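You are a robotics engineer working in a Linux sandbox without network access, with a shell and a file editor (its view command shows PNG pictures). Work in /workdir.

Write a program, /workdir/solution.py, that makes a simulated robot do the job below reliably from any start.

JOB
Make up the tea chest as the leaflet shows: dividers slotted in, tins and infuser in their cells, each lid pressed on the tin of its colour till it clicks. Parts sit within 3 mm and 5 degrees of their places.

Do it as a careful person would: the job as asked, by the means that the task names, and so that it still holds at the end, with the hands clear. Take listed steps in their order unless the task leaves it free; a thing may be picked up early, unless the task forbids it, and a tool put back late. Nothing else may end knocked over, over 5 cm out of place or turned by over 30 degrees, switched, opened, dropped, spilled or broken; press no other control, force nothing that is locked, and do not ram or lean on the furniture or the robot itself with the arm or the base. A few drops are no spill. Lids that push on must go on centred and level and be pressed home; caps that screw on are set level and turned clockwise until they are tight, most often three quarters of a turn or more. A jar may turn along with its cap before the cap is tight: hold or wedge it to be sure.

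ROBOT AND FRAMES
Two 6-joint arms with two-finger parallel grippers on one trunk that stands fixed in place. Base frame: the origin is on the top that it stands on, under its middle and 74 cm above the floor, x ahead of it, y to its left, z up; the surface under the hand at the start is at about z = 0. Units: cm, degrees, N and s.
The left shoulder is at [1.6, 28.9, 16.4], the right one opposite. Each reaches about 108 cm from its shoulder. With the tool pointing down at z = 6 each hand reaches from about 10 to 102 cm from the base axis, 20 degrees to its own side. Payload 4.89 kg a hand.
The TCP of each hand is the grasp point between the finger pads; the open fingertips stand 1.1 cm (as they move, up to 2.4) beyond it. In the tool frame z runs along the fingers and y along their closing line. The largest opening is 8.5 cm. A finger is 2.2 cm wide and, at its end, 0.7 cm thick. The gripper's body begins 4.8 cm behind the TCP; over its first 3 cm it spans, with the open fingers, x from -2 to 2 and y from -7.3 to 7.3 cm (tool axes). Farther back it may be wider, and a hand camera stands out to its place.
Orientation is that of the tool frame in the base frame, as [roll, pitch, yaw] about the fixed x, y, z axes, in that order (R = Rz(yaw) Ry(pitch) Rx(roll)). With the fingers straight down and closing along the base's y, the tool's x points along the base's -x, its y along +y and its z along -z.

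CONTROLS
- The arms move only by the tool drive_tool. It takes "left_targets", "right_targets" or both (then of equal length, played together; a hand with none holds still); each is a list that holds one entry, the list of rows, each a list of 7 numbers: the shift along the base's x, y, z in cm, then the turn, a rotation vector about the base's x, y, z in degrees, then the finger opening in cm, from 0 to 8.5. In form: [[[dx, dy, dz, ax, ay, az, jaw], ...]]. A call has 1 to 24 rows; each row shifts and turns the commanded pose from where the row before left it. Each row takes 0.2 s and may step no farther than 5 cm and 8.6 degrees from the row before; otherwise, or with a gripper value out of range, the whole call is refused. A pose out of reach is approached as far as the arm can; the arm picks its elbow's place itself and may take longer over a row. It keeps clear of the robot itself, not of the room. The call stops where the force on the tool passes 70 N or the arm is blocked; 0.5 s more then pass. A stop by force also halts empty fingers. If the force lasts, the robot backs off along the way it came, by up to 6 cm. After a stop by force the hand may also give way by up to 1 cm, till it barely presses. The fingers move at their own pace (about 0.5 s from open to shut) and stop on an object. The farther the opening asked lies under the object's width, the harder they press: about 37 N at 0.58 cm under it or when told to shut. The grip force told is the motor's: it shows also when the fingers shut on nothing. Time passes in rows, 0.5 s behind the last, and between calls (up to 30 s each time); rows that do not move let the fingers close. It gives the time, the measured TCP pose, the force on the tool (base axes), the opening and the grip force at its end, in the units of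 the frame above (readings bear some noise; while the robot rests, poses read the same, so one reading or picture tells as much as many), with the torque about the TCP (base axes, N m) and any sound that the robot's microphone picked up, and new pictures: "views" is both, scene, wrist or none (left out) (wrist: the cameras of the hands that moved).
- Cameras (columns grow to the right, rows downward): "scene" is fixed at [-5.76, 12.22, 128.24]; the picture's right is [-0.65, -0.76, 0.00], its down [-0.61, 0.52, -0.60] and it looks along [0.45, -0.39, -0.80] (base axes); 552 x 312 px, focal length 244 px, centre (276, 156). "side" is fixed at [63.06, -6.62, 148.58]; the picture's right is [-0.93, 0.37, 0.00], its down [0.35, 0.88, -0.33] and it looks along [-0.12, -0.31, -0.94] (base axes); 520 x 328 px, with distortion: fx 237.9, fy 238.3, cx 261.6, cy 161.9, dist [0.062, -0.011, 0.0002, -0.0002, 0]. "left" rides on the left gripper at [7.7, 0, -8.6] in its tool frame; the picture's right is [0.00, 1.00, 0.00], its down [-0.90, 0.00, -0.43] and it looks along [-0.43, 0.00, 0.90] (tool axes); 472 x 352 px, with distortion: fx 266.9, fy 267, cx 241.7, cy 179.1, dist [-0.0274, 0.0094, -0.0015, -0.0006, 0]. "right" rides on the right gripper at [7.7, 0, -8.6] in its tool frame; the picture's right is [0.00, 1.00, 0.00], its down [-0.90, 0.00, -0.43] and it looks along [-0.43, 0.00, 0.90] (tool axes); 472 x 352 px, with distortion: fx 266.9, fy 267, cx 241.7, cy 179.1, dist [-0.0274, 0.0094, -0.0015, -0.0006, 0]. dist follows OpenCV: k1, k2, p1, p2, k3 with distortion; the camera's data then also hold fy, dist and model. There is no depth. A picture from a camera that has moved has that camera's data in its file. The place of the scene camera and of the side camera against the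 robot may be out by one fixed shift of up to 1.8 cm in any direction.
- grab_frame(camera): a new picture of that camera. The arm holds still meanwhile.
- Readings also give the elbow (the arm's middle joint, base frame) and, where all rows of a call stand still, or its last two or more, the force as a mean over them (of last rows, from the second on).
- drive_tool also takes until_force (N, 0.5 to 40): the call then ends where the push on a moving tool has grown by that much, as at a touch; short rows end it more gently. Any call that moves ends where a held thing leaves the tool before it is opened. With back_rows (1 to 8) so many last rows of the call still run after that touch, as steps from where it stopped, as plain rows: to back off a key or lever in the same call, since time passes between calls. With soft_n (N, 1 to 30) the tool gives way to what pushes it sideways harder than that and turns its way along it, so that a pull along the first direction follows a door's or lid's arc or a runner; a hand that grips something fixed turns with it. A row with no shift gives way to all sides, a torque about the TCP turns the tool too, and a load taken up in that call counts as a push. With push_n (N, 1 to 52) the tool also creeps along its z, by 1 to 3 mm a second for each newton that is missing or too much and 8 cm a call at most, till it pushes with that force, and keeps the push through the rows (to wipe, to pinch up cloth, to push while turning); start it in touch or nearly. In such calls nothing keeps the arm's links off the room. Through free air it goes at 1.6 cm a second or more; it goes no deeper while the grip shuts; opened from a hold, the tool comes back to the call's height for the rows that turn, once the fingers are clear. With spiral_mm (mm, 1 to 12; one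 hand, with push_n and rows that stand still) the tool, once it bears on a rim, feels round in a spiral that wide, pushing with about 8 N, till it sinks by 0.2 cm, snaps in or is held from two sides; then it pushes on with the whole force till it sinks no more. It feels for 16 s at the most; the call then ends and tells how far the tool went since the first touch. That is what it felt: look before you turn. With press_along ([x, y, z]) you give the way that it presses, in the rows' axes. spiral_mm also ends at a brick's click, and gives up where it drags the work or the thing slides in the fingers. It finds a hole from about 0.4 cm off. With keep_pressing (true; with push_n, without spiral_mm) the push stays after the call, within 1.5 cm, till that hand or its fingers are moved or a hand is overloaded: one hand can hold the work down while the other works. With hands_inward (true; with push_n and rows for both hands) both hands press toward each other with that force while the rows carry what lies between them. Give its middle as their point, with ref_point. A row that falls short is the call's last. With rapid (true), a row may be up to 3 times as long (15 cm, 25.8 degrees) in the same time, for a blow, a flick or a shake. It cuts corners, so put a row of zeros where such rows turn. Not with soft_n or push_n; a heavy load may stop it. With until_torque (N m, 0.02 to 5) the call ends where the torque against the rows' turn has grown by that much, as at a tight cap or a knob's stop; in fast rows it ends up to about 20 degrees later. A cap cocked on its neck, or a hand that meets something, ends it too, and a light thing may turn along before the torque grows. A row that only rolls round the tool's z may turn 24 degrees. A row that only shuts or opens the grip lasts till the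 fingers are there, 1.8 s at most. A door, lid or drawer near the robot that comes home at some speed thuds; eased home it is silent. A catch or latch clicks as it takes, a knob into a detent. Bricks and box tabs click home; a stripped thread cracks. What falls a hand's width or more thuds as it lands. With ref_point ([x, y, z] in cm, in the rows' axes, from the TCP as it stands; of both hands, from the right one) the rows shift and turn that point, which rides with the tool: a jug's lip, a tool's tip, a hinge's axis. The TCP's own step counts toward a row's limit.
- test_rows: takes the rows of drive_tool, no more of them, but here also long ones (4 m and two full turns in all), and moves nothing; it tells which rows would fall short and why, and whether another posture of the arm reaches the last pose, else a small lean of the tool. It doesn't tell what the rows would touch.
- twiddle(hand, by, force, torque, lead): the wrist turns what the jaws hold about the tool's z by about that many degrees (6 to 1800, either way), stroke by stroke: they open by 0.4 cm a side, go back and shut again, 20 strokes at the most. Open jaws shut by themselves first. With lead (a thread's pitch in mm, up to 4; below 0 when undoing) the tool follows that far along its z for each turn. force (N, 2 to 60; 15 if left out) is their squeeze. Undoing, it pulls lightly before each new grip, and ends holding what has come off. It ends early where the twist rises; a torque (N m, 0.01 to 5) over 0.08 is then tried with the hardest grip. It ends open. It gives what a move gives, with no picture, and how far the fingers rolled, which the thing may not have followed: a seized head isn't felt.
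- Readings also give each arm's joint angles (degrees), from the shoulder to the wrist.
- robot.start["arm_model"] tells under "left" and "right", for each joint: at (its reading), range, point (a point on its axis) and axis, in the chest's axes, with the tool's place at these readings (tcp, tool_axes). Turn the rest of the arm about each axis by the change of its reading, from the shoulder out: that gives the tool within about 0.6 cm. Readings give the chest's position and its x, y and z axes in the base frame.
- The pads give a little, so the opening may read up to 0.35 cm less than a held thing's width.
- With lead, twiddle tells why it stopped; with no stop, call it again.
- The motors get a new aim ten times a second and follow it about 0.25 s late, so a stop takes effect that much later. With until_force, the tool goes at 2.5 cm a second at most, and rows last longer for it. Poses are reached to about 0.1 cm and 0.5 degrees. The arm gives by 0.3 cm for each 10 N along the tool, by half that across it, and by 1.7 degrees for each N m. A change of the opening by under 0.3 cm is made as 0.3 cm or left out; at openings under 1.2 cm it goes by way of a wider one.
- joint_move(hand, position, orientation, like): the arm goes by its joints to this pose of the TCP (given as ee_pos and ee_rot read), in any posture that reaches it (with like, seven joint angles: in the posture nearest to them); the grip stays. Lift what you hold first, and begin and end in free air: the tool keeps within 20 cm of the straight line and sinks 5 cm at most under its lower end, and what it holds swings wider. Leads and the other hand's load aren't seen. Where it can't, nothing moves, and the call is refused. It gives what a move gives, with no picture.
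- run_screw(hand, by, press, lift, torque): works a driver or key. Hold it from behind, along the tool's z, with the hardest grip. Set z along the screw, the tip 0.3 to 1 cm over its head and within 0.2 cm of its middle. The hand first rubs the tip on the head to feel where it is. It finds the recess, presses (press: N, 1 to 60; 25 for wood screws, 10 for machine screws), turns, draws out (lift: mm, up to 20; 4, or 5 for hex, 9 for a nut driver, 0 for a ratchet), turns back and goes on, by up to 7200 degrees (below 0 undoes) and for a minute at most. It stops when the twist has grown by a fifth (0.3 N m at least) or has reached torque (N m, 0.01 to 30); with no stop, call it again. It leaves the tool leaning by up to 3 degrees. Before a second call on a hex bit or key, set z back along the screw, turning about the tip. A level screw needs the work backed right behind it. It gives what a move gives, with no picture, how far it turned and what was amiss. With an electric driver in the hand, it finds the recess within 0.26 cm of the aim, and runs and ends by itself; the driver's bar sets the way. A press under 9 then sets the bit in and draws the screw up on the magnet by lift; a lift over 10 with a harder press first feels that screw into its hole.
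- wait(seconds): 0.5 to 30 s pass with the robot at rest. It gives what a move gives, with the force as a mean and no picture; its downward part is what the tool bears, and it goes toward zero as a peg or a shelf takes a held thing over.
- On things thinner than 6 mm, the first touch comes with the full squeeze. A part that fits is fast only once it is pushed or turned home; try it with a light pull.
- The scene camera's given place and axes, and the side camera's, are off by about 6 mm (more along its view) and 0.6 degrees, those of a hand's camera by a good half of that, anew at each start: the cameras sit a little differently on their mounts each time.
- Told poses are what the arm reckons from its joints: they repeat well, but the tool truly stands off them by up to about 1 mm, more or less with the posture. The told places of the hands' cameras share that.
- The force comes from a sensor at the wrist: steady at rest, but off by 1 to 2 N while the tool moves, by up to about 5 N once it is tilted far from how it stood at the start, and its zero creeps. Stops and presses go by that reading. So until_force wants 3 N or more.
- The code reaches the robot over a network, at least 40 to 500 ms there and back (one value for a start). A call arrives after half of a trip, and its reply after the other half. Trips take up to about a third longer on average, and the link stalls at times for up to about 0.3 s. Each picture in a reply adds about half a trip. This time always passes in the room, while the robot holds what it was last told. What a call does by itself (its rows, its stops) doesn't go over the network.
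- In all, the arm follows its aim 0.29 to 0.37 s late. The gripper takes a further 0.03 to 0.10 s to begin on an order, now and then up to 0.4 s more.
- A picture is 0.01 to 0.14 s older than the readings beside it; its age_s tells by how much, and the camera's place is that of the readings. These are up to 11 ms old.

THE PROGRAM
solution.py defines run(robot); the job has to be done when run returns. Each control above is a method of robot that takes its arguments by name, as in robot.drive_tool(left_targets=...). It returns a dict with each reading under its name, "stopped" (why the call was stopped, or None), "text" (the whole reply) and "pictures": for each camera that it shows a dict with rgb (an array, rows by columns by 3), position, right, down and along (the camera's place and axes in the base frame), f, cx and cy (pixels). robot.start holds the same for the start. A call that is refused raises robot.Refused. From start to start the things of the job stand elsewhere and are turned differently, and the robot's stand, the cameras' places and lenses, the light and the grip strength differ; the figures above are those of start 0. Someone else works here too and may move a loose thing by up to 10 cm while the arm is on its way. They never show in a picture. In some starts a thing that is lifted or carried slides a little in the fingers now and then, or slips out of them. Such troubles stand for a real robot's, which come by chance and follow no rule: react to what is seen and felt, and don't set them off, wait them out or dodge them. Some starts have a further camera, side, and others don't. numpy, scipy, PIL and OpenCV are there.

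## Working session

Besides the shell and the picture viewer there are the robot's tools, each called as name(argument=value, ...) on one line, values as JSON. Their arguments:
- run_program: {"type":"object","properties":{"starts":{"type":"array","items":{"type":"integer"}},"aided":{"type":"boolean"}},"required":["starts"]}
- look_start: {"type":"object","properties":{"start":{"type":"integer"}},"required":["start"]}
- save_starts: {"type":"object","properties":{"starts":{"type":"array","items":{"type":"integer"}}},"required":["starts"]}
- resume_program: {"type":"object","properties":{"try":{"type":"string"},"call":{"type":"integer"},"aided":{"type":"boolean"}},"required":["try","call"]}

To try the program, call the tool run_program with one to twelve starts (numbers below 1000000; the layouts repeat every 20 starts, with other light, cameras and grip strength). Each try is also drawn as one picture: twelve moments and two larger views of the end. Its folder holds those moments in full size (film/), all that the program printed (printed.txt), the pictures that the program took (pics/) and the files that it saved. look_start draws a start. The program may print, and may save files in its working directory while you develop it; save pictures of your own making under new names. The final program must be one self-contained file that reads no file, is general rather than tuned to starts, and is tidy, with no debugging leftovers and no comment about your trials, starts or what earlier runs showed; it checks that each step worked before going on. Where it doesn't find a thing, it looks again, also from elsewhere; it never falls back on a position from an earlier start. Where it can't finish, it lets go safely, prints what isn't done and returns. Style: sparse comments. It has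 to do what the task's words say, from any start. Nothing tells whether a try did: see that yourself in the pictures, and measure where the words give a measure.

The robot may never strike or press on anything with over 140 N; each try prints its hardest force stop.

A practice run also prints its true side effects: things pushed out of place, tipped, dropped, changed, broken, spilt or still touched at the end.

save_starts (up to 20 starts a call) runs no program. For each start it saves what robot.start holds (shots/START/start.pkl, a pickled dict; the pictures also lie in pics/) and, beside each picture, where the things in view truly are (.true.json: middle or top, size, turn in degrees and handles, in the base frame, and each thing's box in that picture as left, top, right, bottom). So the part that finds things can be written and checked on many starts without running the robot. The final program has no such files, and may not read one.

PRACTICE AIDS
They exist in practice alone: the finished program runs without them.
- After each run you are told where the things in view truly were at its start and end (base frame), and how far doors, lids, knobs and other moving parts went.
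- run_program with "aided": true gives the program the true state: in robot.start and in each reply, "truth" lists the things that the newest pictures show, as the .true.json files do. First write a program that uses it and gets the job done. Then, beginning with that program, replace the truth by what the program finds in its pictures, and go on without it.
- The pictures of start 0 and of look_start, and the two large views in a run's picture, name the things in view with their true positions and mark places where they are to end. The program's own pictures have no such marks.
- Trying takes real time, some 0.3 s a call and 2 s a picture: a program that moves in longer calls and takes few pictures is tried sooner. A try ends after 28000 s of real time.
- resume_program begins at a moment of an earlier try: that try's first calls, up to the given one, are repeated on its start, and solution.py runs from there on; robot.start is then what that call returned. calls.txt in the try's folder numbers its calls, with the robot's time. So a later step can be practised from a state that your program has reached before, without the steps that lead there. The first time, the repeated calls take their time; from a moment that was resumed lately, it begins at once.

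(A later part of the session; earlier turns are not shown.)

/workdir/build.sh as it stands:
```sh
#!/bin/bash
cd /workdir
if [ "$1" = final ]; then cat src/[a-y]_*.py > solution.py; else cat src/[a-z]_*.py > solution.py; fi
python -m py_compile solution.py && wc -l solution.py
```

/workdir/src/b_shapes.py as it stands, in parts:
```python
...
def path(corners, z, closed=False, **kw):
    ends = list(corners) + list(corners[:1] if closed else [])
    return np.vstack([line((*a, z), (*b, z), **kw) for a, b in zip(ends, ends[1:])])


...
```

```bash
cd /workdir; cat > mont.py <<'E'
import sys,glob,cv2,numpy as np,os
d=sys.argv[1]; a,b=int(sys.argv[2]),int(sys.argv[3]); cols=int(sys.argv[4]) if len(sys.argv)>4 else 4
fs=[f for f in sorted(glob.glob(f'runs/{d}/pics/*.png')) if a<=int(os.path.basename(f).split('_')[0])<=b and 'scene' not in f and 'side' not in f]
ims=[]
for f in fs:
    im=cv2.imread(f); cv2.putText(im,os.path.basename(f)[:-4],(3,16),0,0.6,(0,255,255),1); ims.append(im)
while len(ims)%cols: ims.append(ims[0]*0)
cv2.imwrite('v/a.png',np.vstack([np.hstack(ims[i:i+cols]) for i in range(0,len(ims),cols)]))
E
python mont.py 032_start48 128 187
```

```text
(no output)
```

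View /workdir/v/a.png

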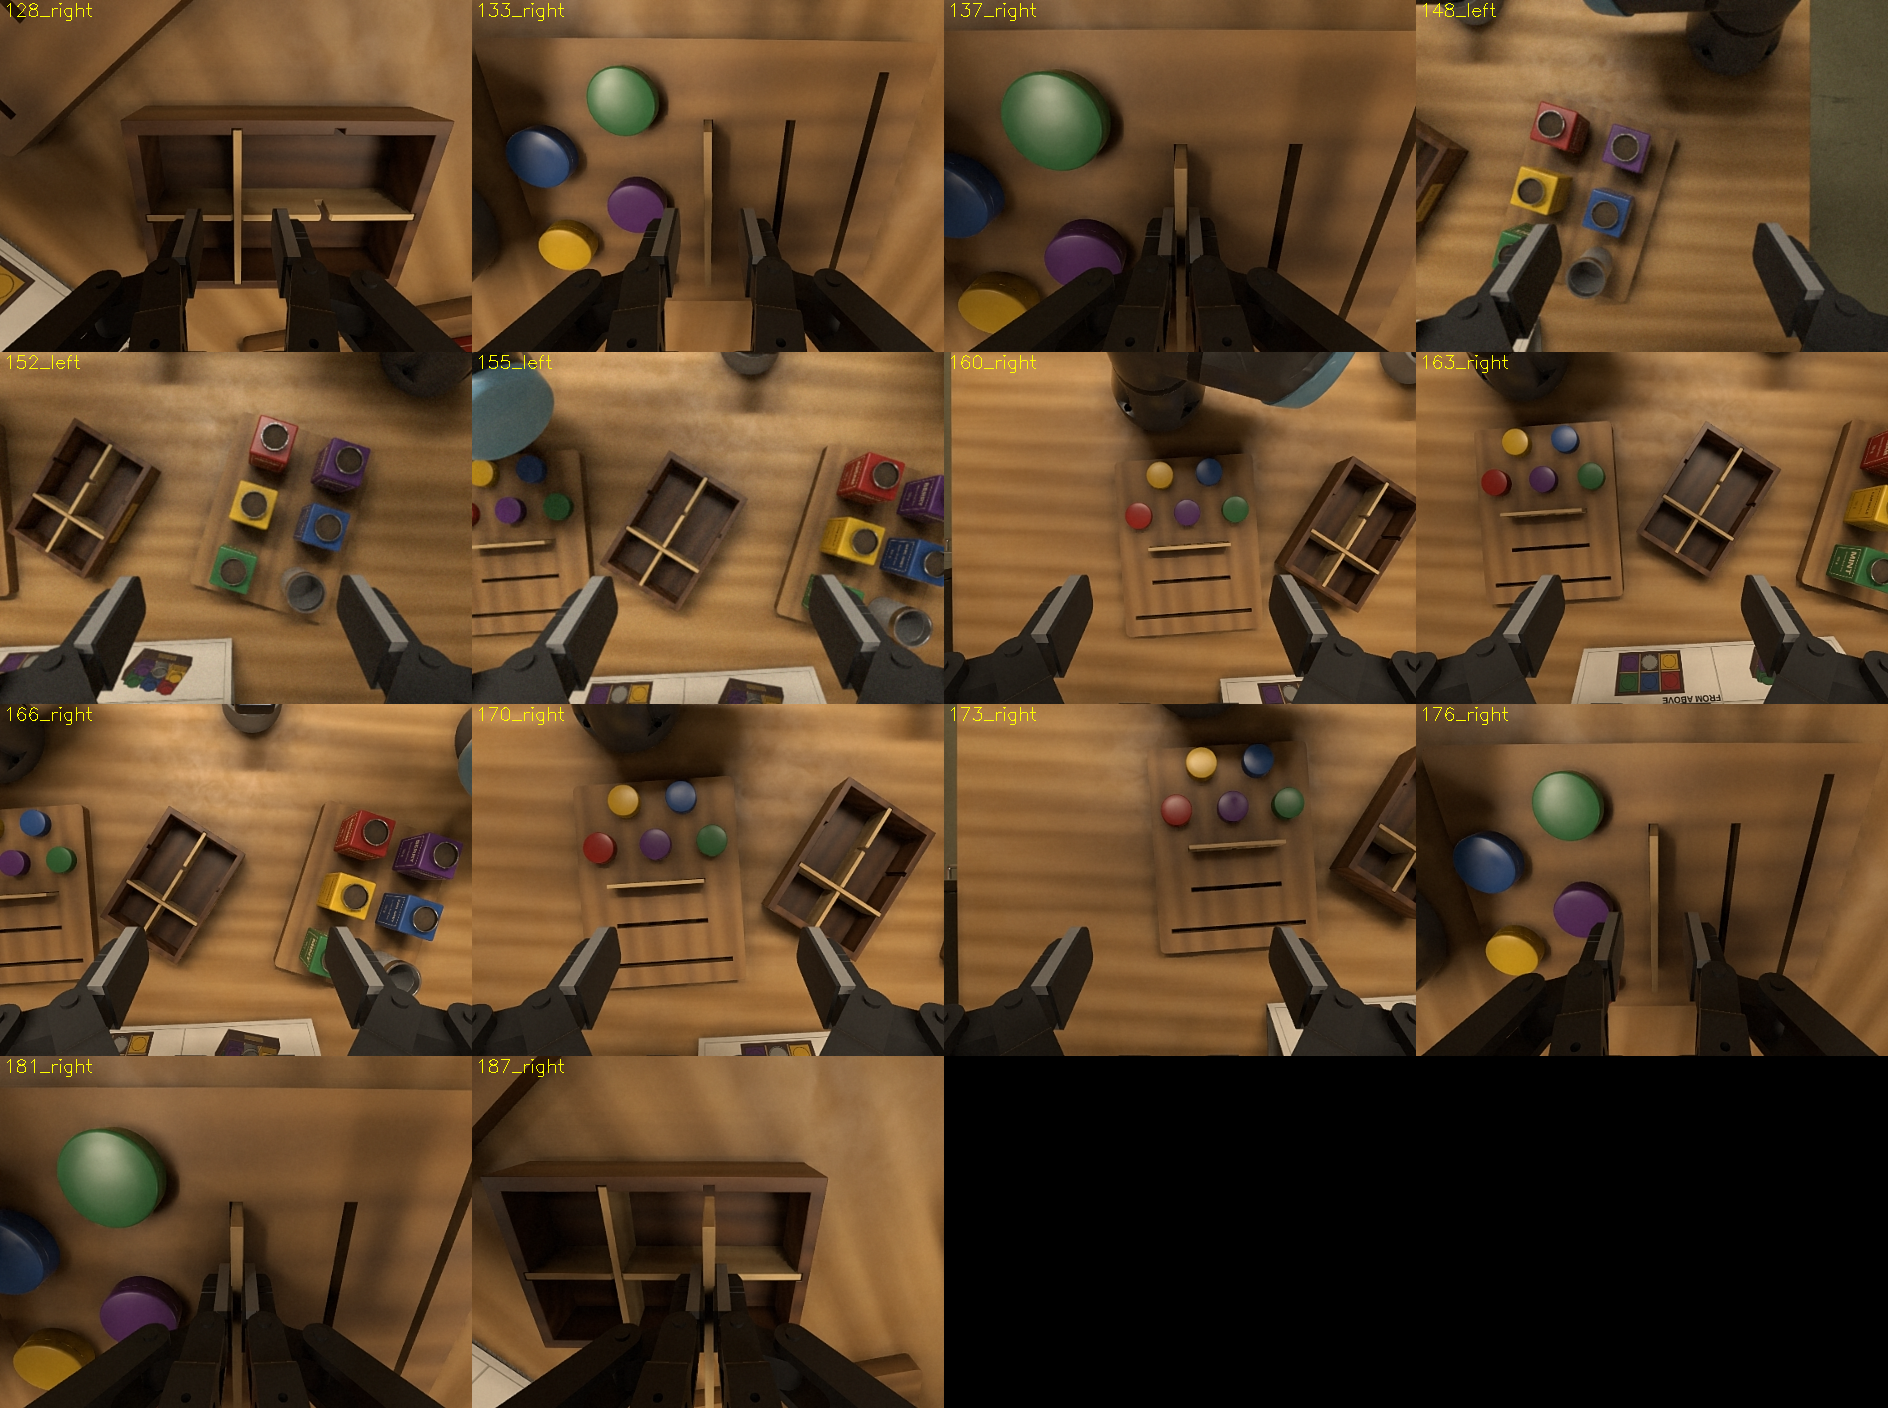

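run_program(starts=[50,51,52,53,54,55,56,57,58,59], aided=false)

```text
start 50: the program ran to its end; ended at 1216 s after 649 calls; force stops 0; side effects: none; picture: runs/033_start50/film.png
truly, at the start (base frame, cm): wooden tea chest middle [29.7, -5.5, 2.4], turned 19.0 degrees; long divider middle [44.5, -29.8, 2.8], turned -90.0 degrees; short divider middle [33.5, -29.8, 2.8], turned -90.0 degrees; short divider middle [39.0, -29.8, 2.8], turned -90.0 degrees; red tea tin middle [23.7, 21.4, 5.8], turned -75.0 degrees; blue tea tin middle [29.8, 33.3, 5.8], turned -75.0 degrees; green tea tin middle [41.1, 25.9, 5.8], turned -75.0 degrees; yellow tea tin middle [32.4, 23.6, 5.8], turned -75.0 degrees; purple tea tin middle [21.1, 31.0, 5.8], turned -75.0 degrees; tea infuser middle [38.5, 35.6, 5.5], turned -75.0 degrees; red tin lid middle [28.3, -37.3, 2.8], turned -90.0 degrees; blue tin lid middle [22.4, -25.9, 2.8], turned -90.0 degrees; green tin lid middle [28.4, -22.3, 2.8], turned -90.0 degrees; yellow tin lid middle [22.3, -33.5, 2.8], turned -90.0 degrees; purple tin lid middle [28.3, -29.8, 2.8], turned -90.0 degrees; tea chest leaflet middle [62.4, 10.5, 13.3], turned -85.0 degrees
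truly, at the end (base frame, cm): wooden tea chest middle [29.7, -5.5, 2.4], turned 19.0 degrees; long divider middle [29.7, -5.4, 2.8], turned 19.0 degrees; short divider middle [26.8, -6.5, 2.8], turned 109.0 degrees; short divider middle [32.6, -4.5, 2.8], turned 109.0 degrees; red tea tin middle [22.8, -4.6, 4.6], turned -160.0 degrees; blue tea tin middle [28.7, -2.6, 4.6], turned -70.0 degrees; green tea tin middle [34.5, -0.6, 4.6], turned -71.0 degrees; yellow tea tin middle [24.9, -10.3, 4.6], turned -161.0 degrees; purple tea tin middle [36.4, -6.2, 4.6], turned -72.0 degrees; tea infuser middle [30.7, -8.3, 4.3], turned -117.0 degrees; red tin lid middle [22.8, -4.6, 8.2], turned -10.0 degrees; blue tin lid middle [28.7, -2.6, 8.2], turned -54.0 degrees; green tin lid middle [34.5, -0.6, 8.2], turned -70.0 degrees; yellow tin lid middle [24.9, -10.3, 8.2], turned -72.0 degrees; purple tin lid middle [36.4, -6.2, 8.2], turned -42.0 degrees; divider board middle [33.5, -29.8, 1.0], turned -90.0 degrees
long divider: it did not go in
short divider: it did not go in
short divider: it did not go in
short divider: it did not go in
short divider: it did not go in
short divider: it did not go in
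short divider: it did not go in
short divider: it did not go in
short divider: it did not go in
short divider: it did not go in
short divider: it did not go in
The tea chest is made up.

start 51: the program ran to its end; ended at 1201 s after 522 calls; force stops 0; side effects: none; picture: runs/033_start51/film.png
truly, at the start (base frame, cm): wooden tea chest middle [33.4, -8.2, 2.4], turned 173.0 degrees; long divider middle [43.4, -33.8, 2.8], turned -79.0 degrees; short divider middle [32.6, -35.9, 2.8], turned -79.0 degrees; short divider middle [38.0, -34.9, 2.8], turned -79.0 degrees; red tea tin middle [23.3, 13.0, 5.8], turned -79.0 degrees; blue tea tin middle [30.3, 24.4, 5.8], turned -79.0 degrees; green tea tin middle [41.0, 16.3, 5.8], turned -79.0 degrees; yellow tea tin middle [32.1, 14.6, 5.8], turned -79.0 degrees; purple tea tin middle [21.5, 22.8, 5.8], turned -79.0 degrees; tea infuser middle [39.2, 26.1, 5.5], turned -79.0 degrees; red tin lid middle [29.0, -44.3, 2.8], turned -79.0 degrees; blue tin lid middle [20.9, -34.4, 2.8], turned -79.0 degrees; green tin lid middle [26.1, -29.6, 2.8], turned -79.0 degrees; yellow tin lid middle [22.4, -41.9, 2.8], turned -79.0 degrees; purple tin lid middle [27.5, -37.0, 2.8], turned -79.0 degrees; tea chest leaflet middle [58.9, 4.3, 13.3], turned -88.0 degrees
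truly, at the end (base frame, cm): wooden tea chest middle [33.4, -8.2, 2.4], turned 173.0 degrees; long divider middle [33.4, -8.1, 2.8], turned -7.0 degrees; short divider middle [30.4, -7.8, 2.8], turned 83.0 degrees; short divider middle [36.4, -8.5, 2.8], turned 83.0 degrees; red tea tin middle [39.1, -12.0, 4.6], turned -7.0 degrees; blue tea tin middle [33.0, -11.2, 4.6], turned -95.0 degrees; green tea tin middle [27.0, -10.5, 4.6], turned -97.0 degrees; yellow tea tin middle [39.8, -5.8, 4.6], turned 173.0 degrees; purple tea tin middle [27.7, -4.5, 4.6], turned 173.0 degrees; tea infuser middle [33.7, -5.2, 4.3], turned -126.0 degrees; red tin lid middle [39.1, -12.0, 8.2], turned -11.0 degrees; blue tin lid middle [33.0, -11.2, 8.2], turned -69.0 degrees; green tin lid middle [27.0, -10.5, 8.2], turned -25.0 degrees; yellow tin lid middle [39.8, -5.8, 8.2], turned -42.0 degrees; purple tin lid middle [27.7, -4.5, 8.2], turned -11.0 degrees; divider board middle [32.6, -35.9, 1.0], turned -79.0 degrees
yellow tin: stopped in row 5 (left hand): the held thing left the tool; the commanded pose is now the measured one
infuser: stopped in row 6 (left hand): the held thing left the tool; the commanded pose is now the measured one
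The tea chest is made up.

start 52: the program ran to its end; ended at 1025 s after 498 calls; force stops 0; side effects: none; picture: runs/033_start52/film.png
truly, at the start (base frame, cm): wooden tea chest middle [32.1, -16.3, 2.4], turned -163.0 degrees; long divider middle [42.7, -38.9, 2.8], turned -82.0 degrees; short divider middle [31.8, -40.5, 2.8], turned -82.0 degrees; short divider middle [37.2, -39.7, 2.8], turned -82.0 degrees; red tea tin middle [24.6, 11.8, 5.8], turned -77.0 degrees; blue tea tin middle [31.2, 23.5, 5.8], turned -77.0 degrees; green tea tin middle [42.2, 15.8, 5.8], turned -77.0 degrees; yellow tea tin middle [33.4, 13.8, 5.8], turned -77.0 degrees; purple tea tin middle [22.4, 21.5, 5.8], turned -77.0 degrees; tea infuser middle [39.9, 25.5, 5.5], turned -77.0 degrees; red tin lid middle [27.7, -48.6, 2.8], turned -82.0 degrees; blue tin lid middle [20.1, -38.3, 2.8], turned -82.0 degrees; green tin lid middle [25.5, -33.8, 2.8], turned -82.0 degrees; yellow tin lid middle [21.2, -45.9, 2.8], turned -82.0 degrees; purple tin lid middle [26.6, -41.2, 2.8], turned -82.0 degrees; tea chest leaflet middle [61.0, -20.7, 13.3], turned -87.0 degrees
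truly, at the end (base frame, cm): wooden tea chest middle [32.1, -16.3, 2.4], turned -163.0 degrees; long divider middle [32.0, -16.3, 2.8], turned 17.0 degrees; short divider middle [35.0, -15.4, 2.8], turned 107.0 degrees; short divider middle [29.1, -17.2, 2.8], turned 107.0 degrees; red tea tin middle [38.9, -17.4, 4.6], turned -73.0 degrees; blue tea tin middle [33.0, -19.3, 4.6], turned -73.0 degrees; green tea tin middle [27.2, -21.0, 4.6], turned 107.0 degrees; yellow tea tin middle [37.1, -11.6, 4.6], turned -163.0 degrees; purple tea tin middle [25.3, -15.1, 4.6], turned -164.0 degrees; tea infuser middle [31.2, -13.4, 4.3], turned -105.0 degrees; red tin lid middle [38.9, -17.4, 8.2], turned -5.0 degrees; blue tin lid middle [33.0, -19.3, 8.2], turned -95.0 degrees; green tin lid middle [27.2, -21.0, 8.2], turned -64.0 degrees; yellow tin lid middle [37.1, -11.6, 8.2], turned -20.0 degrees; purple tin lid middle [25.3, -15.1, 8.2], turned -21.0 degrees; divider board middle [31.8, -40.5, 1.0], turned -82.0 degrees
short divider: it slid in the fingers
blue lid: stopped in row 14 (right hand): the arm was blocked (arm near the robot's body); the commanded pose is now the measured one
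blue lid: it slid in the fingers
The tea chest is made up.

start 53: the program ran to its end; ended at 1117 s after 497 calls; force stops 0; side effects: none; picture: runs/033_start53/film.png
truly, at the start (base frame, cm): wooden tea chest middle [31.9, -3.7, 2.4], turned 25.0 degrees; long divider middle [46.3, -28.5, 2.8], turned -93.0 degrees; short divider middle [35.3, -27.9, 2.8], turned -93.0 degrees; short divider middle [40.8, -28.2, 2.8], turned -93.0 degrees; red tea tin middle [21.6, 22.0, 5.8], turned -107.0 degrees; blue tea tin middle [33.2, 28.9, 5.8], turned -107.0 degrees; green tea tin middle [38.8, 16.6, 5.8], turned -107.0 degrees; yellow tea tin middle [30.2, 19.3, 5.8], turned -107.0 degrees; purple tea tin middle [24.6, 31.6, 5.8], turned -107.0 degrees; tea infuser middle [41.8, 26.2, 5.5], turned -107.0 degrees; red tin lid middle [29.7, -35.1, 2.8], turned -93.0 degrees; blue tin lid middle [24.4, -23.4, 2.8], turned -93.0 degrees; green tin lid middle [30.6, -20.1, 2.8], turned -93.0 degrees; yellow tin lid middle [23.9, -31.0, 2.8], turned -93.0 degrees; purple tin lid middle [30.1, -27.6, 2.8], turned -93.0 degrees; tea chest leaflet middle [64.7, 7.6, 13.3], turned -96.0 degrees
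truly, at the end (base frame, cm): wooden tea chest middle [31.9, -3.7, 2.4], turned 25.0 degrees; long divider middle [31.9, -3.7, 2.8], turned -155.0 degrees; short divider middle [29.1, -5.0, 2.8], turned -65.0 degrees; short divider middle [34.7, -2.3, 2.8], turned -65.0 degrees; red tea tin middle [25.1, -3.5, 4.6], turned -155.0 degrees; blue tea tin middle [30.7, -0.9, 4.6], turned -65.0 degrees; green tea tin middle [36.2, 1.6, 4.6], turned -65.0 degrees; yellow tea tin middle [27.7, -8.9, 4.6], turned -155.0 degrees; purple tea tin middle [38.8, -3.8, 4.6], turned -156.0 degrees; tea infuser middle [33.2, -6.5, 4.3], turned -127.0 degrees; red tin lid middle [25.1, -3.5, 8.2], turned -39.0 degrees; blue tin lid middle [30.7, -0.9, 8.2], turned -68.0 degrees; green tin lid middle [36.2, 1.6, 8.2], turned -56.0 degrees; yellow tin lid middle [27.7, -8.9, 8.2], turned -24.0 degrees; purple tin lid middle [38.8, -3.8, 8.2], turned -40.0 degrees; divider board middle [35.3, -27.9, 1.0], turned -93.0 degrees
long divider: stopped in row 5 (right hand): the held thing left the tool; the commanded pose is now the measured one
short divider: it slid in the fingers
green lid: the grip is amiss
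purple tin: it slid in the fingers
The tea chest is made up.

start 54: the program ran to its end; ended at 1764 s after 625 calls; force stops 0; side effects: none; picture: runs/033_start54/film.png
truly, at the start (base frame, cm): wooden tea chest middle [33.6, -8.4, 2.4], turned -172.0 degrees; long divider middle [43.2, -43.6, 2.8], turned -110.0 degrees; short divider middle [32.8, -39.8, 2.8], turned -110.0 degrees; short divider middle [38.0, -41.7, 2.8], turned -110.0 degrees; red tea tin middle [25.5, 14.0, 5.8], turned -94.0 degrees; blue tea tin middle [35.2, 23.3, 5.8], turned -94.0 degrees; green tea tin middle [43.4, 12.7, 5.8], turned -94.0 degrees; yellow tea tin middle [34.5, 13.3, 5.8], turned -94.0 degrees; purple tea tin middle [26.2, 24.0, 5.8], turned -94.0 degrees; tea infuser middle [44.2, 22.7, 5.5], turned -94.0 degrees; red tin lid middle [25.4, -45.1, 2.8], turned -110.0 degrees; blue tin lid middle [23.6, -32.4, 2.8], turned -110.0 degrees; green tin lid middle [30.5, -31.0, 2.8], turned -110.0 degrees; yellow tin lid middle [21.0, -39.6, 2.8], turned -110.0 degrees; purple tin lid middle [27.9, -38.1, 2.8], turned -110.0 degrees; tea chest leaflet middle [65.7, -6.5, 13.3], turned -78.0 degrees
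truly, at the end (base frame, cm): wooden tea chest middle [33.6, -8.4, 2.4], turned -172.0 degrees; long divider middle [36.0, -19.3, 0.3], turned 1.0 degrees; short divider middle [32.9, -39.8, 2.8], turned -110.0 degrees; short divider middle [38.0, -41.7, 2.8], turned -110.0 degrees; red tea tin middle [25.5, 14.0, 5.8], turned -94.0 degrees; blue tea tin middle [35.2, 23.3, 5.8], turned -94.0 degrees; green tea tin middle [43.4, 12.7, 5.8], turned -94.0 degrees; yellow tea tin middle [34.5, 13.3, 5.8], turned -94.0 degrees; purple tea tin middle [26.2, 24.0, 5.8], turned -94.0 degrees; tea infuser middle [44.2, 22.7, 5.5], turned -94.0 degrees; red tin lid middle [25.4, -45.1, 2.8], turned -110.0 degrees; blue tin lid middle [23.6, -32.4, 2.8], turned -110.0 degrees; green tin lid middle [30.5, -31.0, 2.8], turned -110.0 degrees; yellow tin lid middle [21.0, -39.6, 2.8], turned -110.0 degrees; purple tin lid middle [28.0, -38.1, 2.8], turned -110.0 degrees; divider board middle [32.9, -39.8, 1.0], turned -110.0 degrees
survey: the pictures of the chest do not agree
long divider: stopped in row 24 (right hand): the held thing left the tool; the commanded pose is now the measured one
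long divider: the fingers met something
long divider: the fingers met something
long divider: the fingers met something
long divider: the fingers met something
long divider: the fingers met something
long divider: the fingers met something
long divider: the grip is amiss
long divider: the fingers met something
long divider: the fingers met something
long divider: the grip is amiss
long divider: the grip is amiss
long divider: the fingers met something
long divider: the fingers met something
long divider: given up
Not in place: long divider, short divider, short divider, red tin, blue tin, green tin, red lid, blue lid, green lid, yellow tin, purple tin, yellow lid, purple lid, infuser

start 55: the program ran to its end; ended at 992 s after 504 calls; force stops 0; side effects: none; picture: runs/033_start55/film.png
truly, at the start (base frame, cm): wooden tea chest middle [27.0, -0.5, 2.4], turned -18.0 degrees; long divider middle [37.9, -24.6, 2.8], turned -82.0 degrees; short divider middle [27.0, -26.1, 2.8], turned -82.0 degrees; short divider middle [32.5, -25.3, 2.8], turned -82.0 degrees; red tea tin middle [18.3, 23.4, 5.8], turned -101.0 degrees; blue tea tin middle [29.1, 31.5, 5.8], turned -101.0 degrees; green tea tin middle [36.0, 20.0, 5.8], turned -101.0 degrees; yellow tea tin middle [27.2, 21.7, 5.8], turned -101.0 degrees; purple tea tin middle [20.2, 33.3, 5.8], turned -101.0 degrees; tea infuser middle [37.9, 29.8, 5.5], turned -101.0 degrees; red tin lid middle [22.9, -34.3, 2.8], turned -82.0 degrees; blue tin lid middle [15.4, -23.9, 2.8], turned -82.0 degrees; green tin lid middle [20.8, -19.4, 2.8], turned -82.0 degrees; yellow tin lid middle [16.5, -31.4, 2.8], turned -82.0 degrees; purple tin lid middle [21.9, -26.8, 2.8], turned -82.0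 degrees; tea chest leaflet middle [55.8, 1.3, 13.3], turned -90.0 degrees
truly, at the end (base frame, cm): wooden tea chest middle [27.0, -0.5, 2.4], turned -18.0 degrees; long divider middle [27.0, -0.5, 2.8], turned -18.0 degrees; short divider middle [29.9, -1.4, 2.8], turned 72.0 degrees; short divider middle [24.1, 0.5, 2.8], turned 71.0 degrees; red tea tin middle [22.2, 4.4, 4.6], turned -18.0 degrees; blue tea tin middle [27.9, 2.5, 4.6], turned -109.0 degrees; green tea tin middle [33.8, 0.5, 4.6], turned -109.0 degrees; yellow tea tin middle [20.3, -1.4, 4.6], turned 160.0 degrees; purple tea tin middle [31.9, -5.2, 4.6], turned 160.0 degrees; tea infuser middle [26.0, -3.4, 4.3], turned -166.0 degrees; red tin lid middle [22.2, 4.4, 8.2], turned -20.0 degrees; blue tin lid middle [27.9, 2.5, 8.2], turned -86.0 degrees; green tin lid middle [33.8, 0.5, 8.2], turned -71.0 degrees; yellow tin lid middle [20.3, -1.4, 8.2], turned -58.0 degrees; purple tin lid middle [31.9, -5.2, 8.2], turned -41.0 degrees; tea tin board middle [28.1, 26.6, 1.0], turned -101.0 degrees
red lid: it slid in the fingers
red lid: it slid in the fingers
yellow lid: stopped in row 13 (right hand): the arm was blocked (arm near the robot's body); the commanded pose is now the measured one
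The tea chest is made up.

start 56: the program ran to its end; ended at 915 s after 437 calls; force stops 0; side effects: none; picture: runs/033_start56/film.png
truly, at the start (base frame, cm): wooden tea chest middle [29.9, -0.9, 2.4], turned -16.0 degrees; long divider middle [45.7, -26.4, 2.8], turned -93.0 degrees; short divider middle [34.7, -25.9, 2.8], turned -93.0 degrees; short divider middle [40.2, -26.2, 2.8], turned -93.0 degrees; red tea tin middle [24.8, 21.0, 5.8], turned -92.0 degrees; blue tea tin middle [34.1, 30.7, 5.8], turned -92.0 degrees; green tea tin middle [42.8, 20.5, 5.8], turned -92.0 degrees; yellow tea tin middle [33.8, 20.7, 5.8], turned -92.0 degrees; purple tea tin middle [25.1, 31.0, 5.8], turned -92.0 degrees; tea infuser middle [43.1, 30.5, 5.5], turned -92.0 degrees; red tin lid middle [29.2, -33.1, 2.8], turned -93.0 degrees; blue tin lid middle [23.7, -21.5, 2.8], turned -93.0 degrees; green tin lid middle [29.9, -18.1, 2.8], turned -93.0 degrees; yellow tin lid middle [23.4, -29.1, 2.8], turned -93.0 degrees; purple tin lid middle [29.5, -25.6, 2.8], turned -93.0 degrees; tea chest leaflet middle [62.5, -10.0, 13.3], turned -89.0 degrees
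truly, at the end (base frame, cm): wooden tea chest middle [29.9, -0.9, 2.4], turned -16.0 degrees; long divider middle [30.0, -0.9, 2.8], turned 164.0 degrees; short divider middle [27.0, 0.0, 2.8], turned -106.0 degrees; short divider middle [32.8, -1.7, 2.8], turned -106.0 degrees; red tea tin middle [24.9, 3.8, 4.6], turned -106.0 degrees; blue tea tin middle [30.7, 2.0, 4.6], turned -105.0 degrees; green tea tin middle [36.6, 0.3, 4.6], turned -106.0 degrees; yellow tea tin middle [23.2, -2.1, 4.6], turned 163.0 degrees; purple tea tin middle [35.0, -5.4, 4.6], turned 162.0 degrees; tea infuser middle [29.0, -3.7, 4.3], turned -153.0 degrees; red tin lid middle [24.9, 3.8, 8.2], turned -19.0 degrees; blue tin lid middle [30.7, 2.0, 8.2], turned -63.0 degrees; green tin lid middle [36.6, 0.3, 8.2], turned -64.0 degrees; yellow tin lid middle [23.2, -2.1, 8.2], turned -50.0 degrees; purple tin lid middle [35.0, -5.4, 8.2], turned -67.0 degrees; divider board middle [34.7, -25.9, 1.0], turned -93.0 degrees
purple tin: stopped in row 20 (left hand): the held thing left the tool; the commanded pose is now the measured one
The tea chest is made up.

start 57: the program ran to its end; ended at 850 s after 429 calls; force stops 0; side effects: none; picture: runs/033_start57/film.png
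truly, at the start (base frame, cm): wooden tea chest middle [32.7, -3.0, 2.4], turned -6.0 degrees; long divider middle [43.9, -29.9, 2.8], turned -87.0 degrees; short divider middle [32.9, -30.5, 2.8], turned -87.0 degrees; short divider middle [38.4, -30.2, 2.8], turned -87.0 degrees; red tea tin middle [22.0, 19.3, 5.8], turned -99.0 degrees; blue tea tin middle [32.5, 27.8, 5.8], turned -99.0 degrees; green tea tin middle [39.8, 16.5, 5.8], turned -99.0 degrees; yellow tea tin middle [30.9, 17.9, 5.8], turned -99.0 degrees; purple tea tin middle [23.6, 29.2, 5.8], turned -99.0 degrees; tea infuser middle [41.4, 26.4, 5.5], turned -99.0 degrees; red tin lid middle [28.1, -38.3, 2.8], turned -87.0 degrees; blue tin lid middle [21.5, -27.3, 2.8], turned -87.0 degrees; green tin lid middle [27.3, -23.3, 2.8], turned -87.0 degrees; yellow tin lid middle [21.9, -34.9, 2.8], turned -87.0 degrees; purple tin lid middle [27.7, -30.8, 2.8], turned -87.0 degrees; tea tin board middle [31.7, 22.8, 1.0], turned -99.0 degrees
truly, at the end (base frame, cm): wooden tea chest middle [32.7, -3.0, 2.4], turned -6.0 degrees; long divider middle [32.7, -3.0, 2.8], turned -6.0 degrees; short divider middle [29.6, -2.7, 2.8], turned 83.0 degrees; short divider middle [35.8, -3.4, 2.8], turned 84.0 degrees; red tea tin middle [27.0, 0.7, 4.6], turned -96.0 degrees; blue tea tin middle [33.0, 0.1, 4.6], turned -96.0 degrees; green tea tin middle [39.1, -0.6, 4.6], turned -96.0 degrees; yellow tea tin middle [26.3, -5.4, 4.6], turned 172.0 degrees; purple tea tin middle [38.5, -6.6, 4.6], turned 174.0 degrees; tea infuser middle [32.3, -6.1, 4.3], turned -153.0 degrees; red tin lid middle [27.0, 0.7, 8.2], turned -3.0 degrees; blue tin lid middle [33.0, 0.1, 8.2], turned -62.0 degrees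; green tin lid middle [39.1, -0.6, 8.2], turned -62.0 degrees; yellow tin lid middle [26.3, -5.4, 8.2], turned -64.0 degrees; purple tin lid middle [38.5, -6.6, 8.2], turned -48.0 degrees; divider board middle [32.9, -30.5, 1.0], turned -87.0 degrees
The tea chest is made up.

start 58: the program ran to its end; ended at 909 s after 469 calls; force stops 0; side effects: none; picture: runs/033_start58/film.png
truly, at the start (base frame, cm): wooden tea chest middle [34.6, -5.2, 2.4], turned 31.0 degrees; long divider middle [44.0, -30.5, 2.8], turned -91.0 degrees; short divider middle [33.0, -30.4, 2.8], turned -91.0 degrees; short divider middle [38.5, -30.5, 2.8], turned -91.0 degrees; red tea tin middle [25.4, 19.5, 5.8], turned -82.0 degrees; blue tea tin middle [33.0, 30.6, 5.8], turned -82.0 degrees; green tea tin middle [43.2, 21.9, 5.8], turned -82.0 degrees; yellow tea tin middle [34.3, 20.7, 5.8], turned -82.0 degrees; purple tea tin middle [24.1, 29.5, 5.8], turned -82.0 degrees; tea infuser middle [41.9, 31.8, 5.5], turned -82.0 degrees; red tin lid middle [27.7, -37.8, 2.8], turned -91.0 degrees; blue tin lid middle [21.8, -26.5, 2.8], turned -91.0 degrees; green tin lid middle [27.9, -22.8, 2.8], turned -91.0 degrees; yellow tin lid middle [21.7, -34.1, 2.8], turned -91.0 degrees; purple tin lid middle [27.8, -30.3, 2.8], turned -91.0 degrees; tea chest leaflet middle [64.6, -10.7, 13.3], turned -87.0 degrees
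truly, at the end (base frame, cm): wooden tea chest middle [34.6, -5.2, 2.4], turned 31.0 degrees; long divider middle [34.6, -5.3, 2.8], turned 31.0 degrees; short divider middle [32.0, -6.8, 2.8], turned 121.0 degrees; short divider middle [37.2, -3.7, 2.8], turned 121.0 degrees; red tea tin middle [27.8, -5.8, 4.6], turned -149.0 degrees; blue tea tin middle [33.0, -2.6, 4.6], turned -60.0 degrees; green tea tin middle [38.4, 0.5, 4.6], turned -59.0 degrees; yellow tea tin middle [30.9, -11.0, 4.6], turned -148.0 degrees; purple tea tin middle [41.4, -4.7, 4.6], turned -59.0 degrees; tea infuser middle [36.1, -7.9, 4.3], turned 174.0 degrees; red tin lid middle [27.8, -5.8, 8.2], turned -14.0 degrees; blue tin lid middle [33.0, -2.6, 8.2], turned -46.0 degrees; green tin lid middle [38.4, 0.5, 8.2], turned -73.0 degrees; yellow tin lid middle [30.9, -11.0, 8.2], turned -73.0 degrees; purple tin lid middle [41.4, -4.7, 8.2], turned -30.0 degrees; divider board middle [33.0, -30.4, 1.0], turned -91.0 degrees
short divider: it slid in the fingers
short divider: it slid in the fingers
green lid: it slid in the fingers
The tea chest is made up.

start 59: the program ran to its end; ended at 941 s after 478 calls; force stops 0; side effects: none; picture: runs/033_start59/film.png
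truly, at the start (base frame, cm): wooden tea chest middle [34.8, -2.8, 2.4], turned -158.0 degrees; long divider middle [42.2, -34.2, 2.8], turned -77.0 degrees; short divider middle [31.5, -36.6, 2.8], turned -77.0 degrees; short divider middle [36.8, -35.4, 2.8], turned -77.0 degrees; red tea tin middle [26.0, 18.5, 5.8], turned -90.0 degrees; blue tea tin middle [35.0, 28.5, 5.8], turned -90.0 degrees; green tea tin middle [44.0, 18.5, 5.8], turned -90.0 degrees; yellow tea tin middle [35.0, 18.5, 5.8], turned -90.0 degrees; purple tea tin middle [26.0, 28.5, 5.8], turned -90.0 degrees; tea infuser middle [44.0, 28.5, 5.5], turned -90.0 degrees; red tin lid middle [28.0, -45.1, 2.8], turned -77.0 degrees; blue tin lid middle [19.7, -35.3, 2.8], turned -77.0 degrees; green tin lid middle [24.7, -30.4, 2.8], turned -77.0 degrees; yellow tin lid middle [21.4, -42.8, 2.8], turned -77.0 degrees; purple tin lid middle [26.4, -37.7, 2.8], turned -77.0 degrees; tea chest leaflet middle [63.9, -10.3, 13.3], turned -83.0 degrees
truly, at the end (base frame, cm): wooden tea chest middle [34.8, -2.8, 2.4], turned -158.0 degrees; long divider middle [34.8, -2.8, 2.8], turned 22.0 degrees; short divider middle [31.9, -3.9, 2.8], turned 112.0 degrees; short divider middle [37.6, -1.6, 2.8], turned 112.0 degrees; red tea tin middle [41.6, -3.3, 4.6], turned -158.0 degrees; blue tea tin middle [36.0, -5.6, 4.6], turned -68.0 degrees; green tea tin middle [30.2, -7.9, 4.6], turned -68.0 degrees; yellow tea tin middle [39.4, 2.4, 4.6], turned -158.0 degrees; purple tea tin middle [28.0, -2.3, 4.6], turned -158.0 degrees; tea infuser middle [33.6, 0.1, 4.3], turned -113.0 degrees; red tin lid middle [41.6, -3.3, 8.2], turned 5.0 degrees; blue tin lid middle [36.0, -5.6, 8.2], turned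 -71.0 degrees; green tin lid middle [30.2, -7.9, 8.2], turned -41.0 degrees; yellow tin lid middle [39.4, 2.4, 8.2], turned -41.0 degrees; purple tin lid middle [28.0, -2.3, 8.2], turned -25.0 degrees; divider board middle [31.5, -36.6, 1.0], turned -77.0 degrees
blue tin: stopped in row 8 (left hand): the held thing left the tool; the commanded pose is now the measured one
blue tin: it slid in the fingers
The tea chest is made up.
```

```bash
cd /workdir; ls runs/033_start54/pics | grep png | head -60 | tr '\n' ' '; python mont.py 033_start54 150 215
```

```text
000_left.png 000_right.png 000_scene.png 000_side.png 008_left.png 012_left.png 016_left.png 021_right.png 025_right.png 028_right.png 036_left.png 045_left.png 049_left.png 053_left.png 058_left.png 062_left.png 065_left.png 071_right.png 075_right.png 078_right.png 086_left.png 089_left.png 093_left.png 097_left.png 100_left.png 106_right.png 110_right.png 113_right.png 117_right.png 120_right.png 127_right.png 131_right.png 142_left.png 146_left.png 149_left.png 154_right.png 157_right.png 160_right.png 164_right.png 167_right.png 170_right.png 179_left.png 183_left.png 186_left.png 190_right.png 194_right.png 197_right.png 201_right.png 204_right.png 207_right.png 216_left.png 219_left.png 222_left.png 227_right.png 230_right.png 233_right.png 237_right.png 240_right.png 243_right.png 252_left.png 
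```

View /workdir/v/a.png

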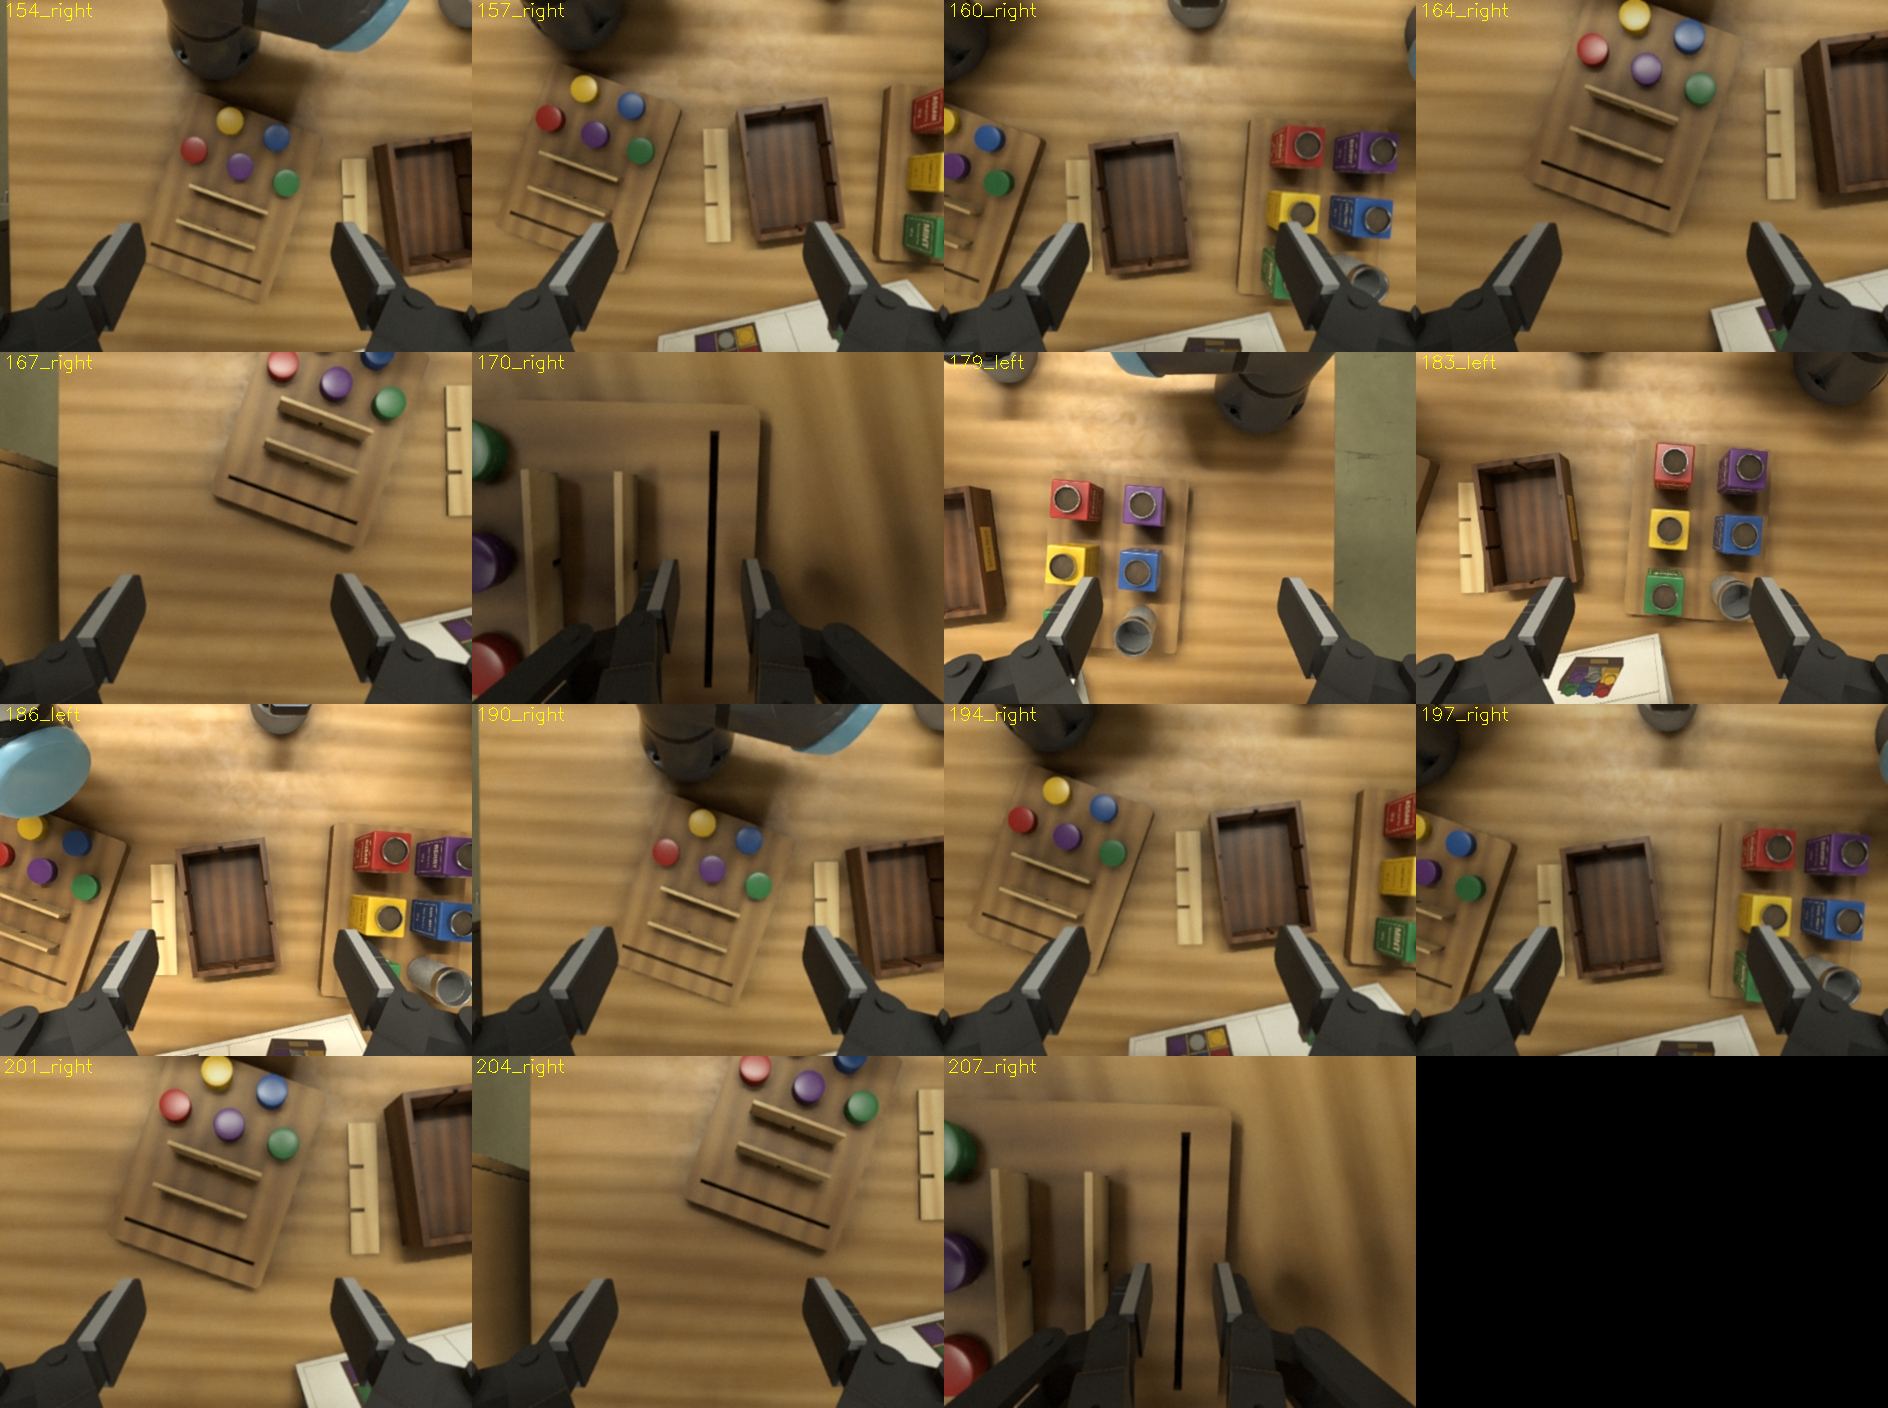

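```bash
cd /workdir; ./build.sh
```

```text
1229 solution.py
```

resume_program(try="033_start50", call=1, aided=true)

```text
start 50: the program ran to its end; ended at 971 s after 503 calls; force stops 0; side effects: none; picture: runs/034_start50/film.png
truly, at the start (base frame, cm): wooden tea chest middle [29.7, -5.5, 2.4], turned 19.0 degrees; long divider middle [44.5, -29.8, 2.8], turned -90.0 degrees; short divider middle [33.5, -29.8, 2.8], turned -90.0 degrees; short divider middle [39.0, -29.8, 2.8], turned -90.0 degrees; red tea tin middle [23.7, 21.4, 5.8], turned -75.0 degrees; blue tea tin middle [29.8, 33.3, 5.8], turned -75.0 degrees; green tea tin middle [41.1, 25.9, 5.8], turned -75.0 degrees; yellow tea tin middle [32.4, 23.6, 5.8], turned -75.0 degrees; purple tea tin middle [21.1, 31.0, 5.8], turned -75.0 degrees; tea infuser middle [38.5, 35.6, 5.5], turned -75.0 degrees; red tin lid middle [28.3, -37.3, 2.8], turned -90.0 degrees; blue tin lid middle [22.4, -25.9, 2.8], turned -90.0 degrees; green tin lid middle [28.4, -22.3, 2.8], turned -90.0 degrees; yellow tin lid middle [22.3, -33.5, 2.8], turned -90.0 degrees; purple tin lid middle [28.3, -29.8, 2.8], turned -90.0 degrees; tea chest leaflet middle [62.4, 10.5, 13.3], turned -85.0 degrees
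truly, at the end (base frame, cm): wooden tea chest middle [29.7, -5.5, 2.4], turned 19.0 degrees; long divider middle [29.7, -5.4, 2.8], turned 19.0 degrees; short divider middle [26.8, -6.4, 2.8], turned 109.0 degrees; short divider middle [32.6, -4.5, 2.8], turned 109.0 degrees; red tea tin middle [23.0, -4.7, 4.6], turned -160.0 degrees; blue tea tin middle [28.6, -2.6, 4.6], turned -70.0 degrees; green tea tin middle [34.5, -0.6, 4.6], turned -71.0 degrees; yellow tea tin middle [24.9, -10.4, 4.6], turned -162.0 degrees; purple tea tin middle [36.5, -6.3, 4.6], turned -71.0 degrees; tea infuser middle [30.7, -8.4, 4.3], turned -116.0 degrees; red tin lid middle [23.0, -4.7, 8.2], turned -11.0 degrees; blue tin lid middle [28.6, -2.6, 8.2], turned -55.0 degrees; green tin lid middle [34.5, -0.6, 8.2], turned -70.0 degrees; yellow tin lid middle [24.9, -10.4, 8.2], turned -57.0 degrees; purple tin lid middle [36.5, -6.3, 8.2], turned -41.0 degrees; divider board middle [33.5, -29.8, 1.0], turned -90.0 degrees
short divider: it slid in the fingers
short divider: it did not go in
short divider: it did not go in
short divider: it did not go in
The tea chest is made up.
```

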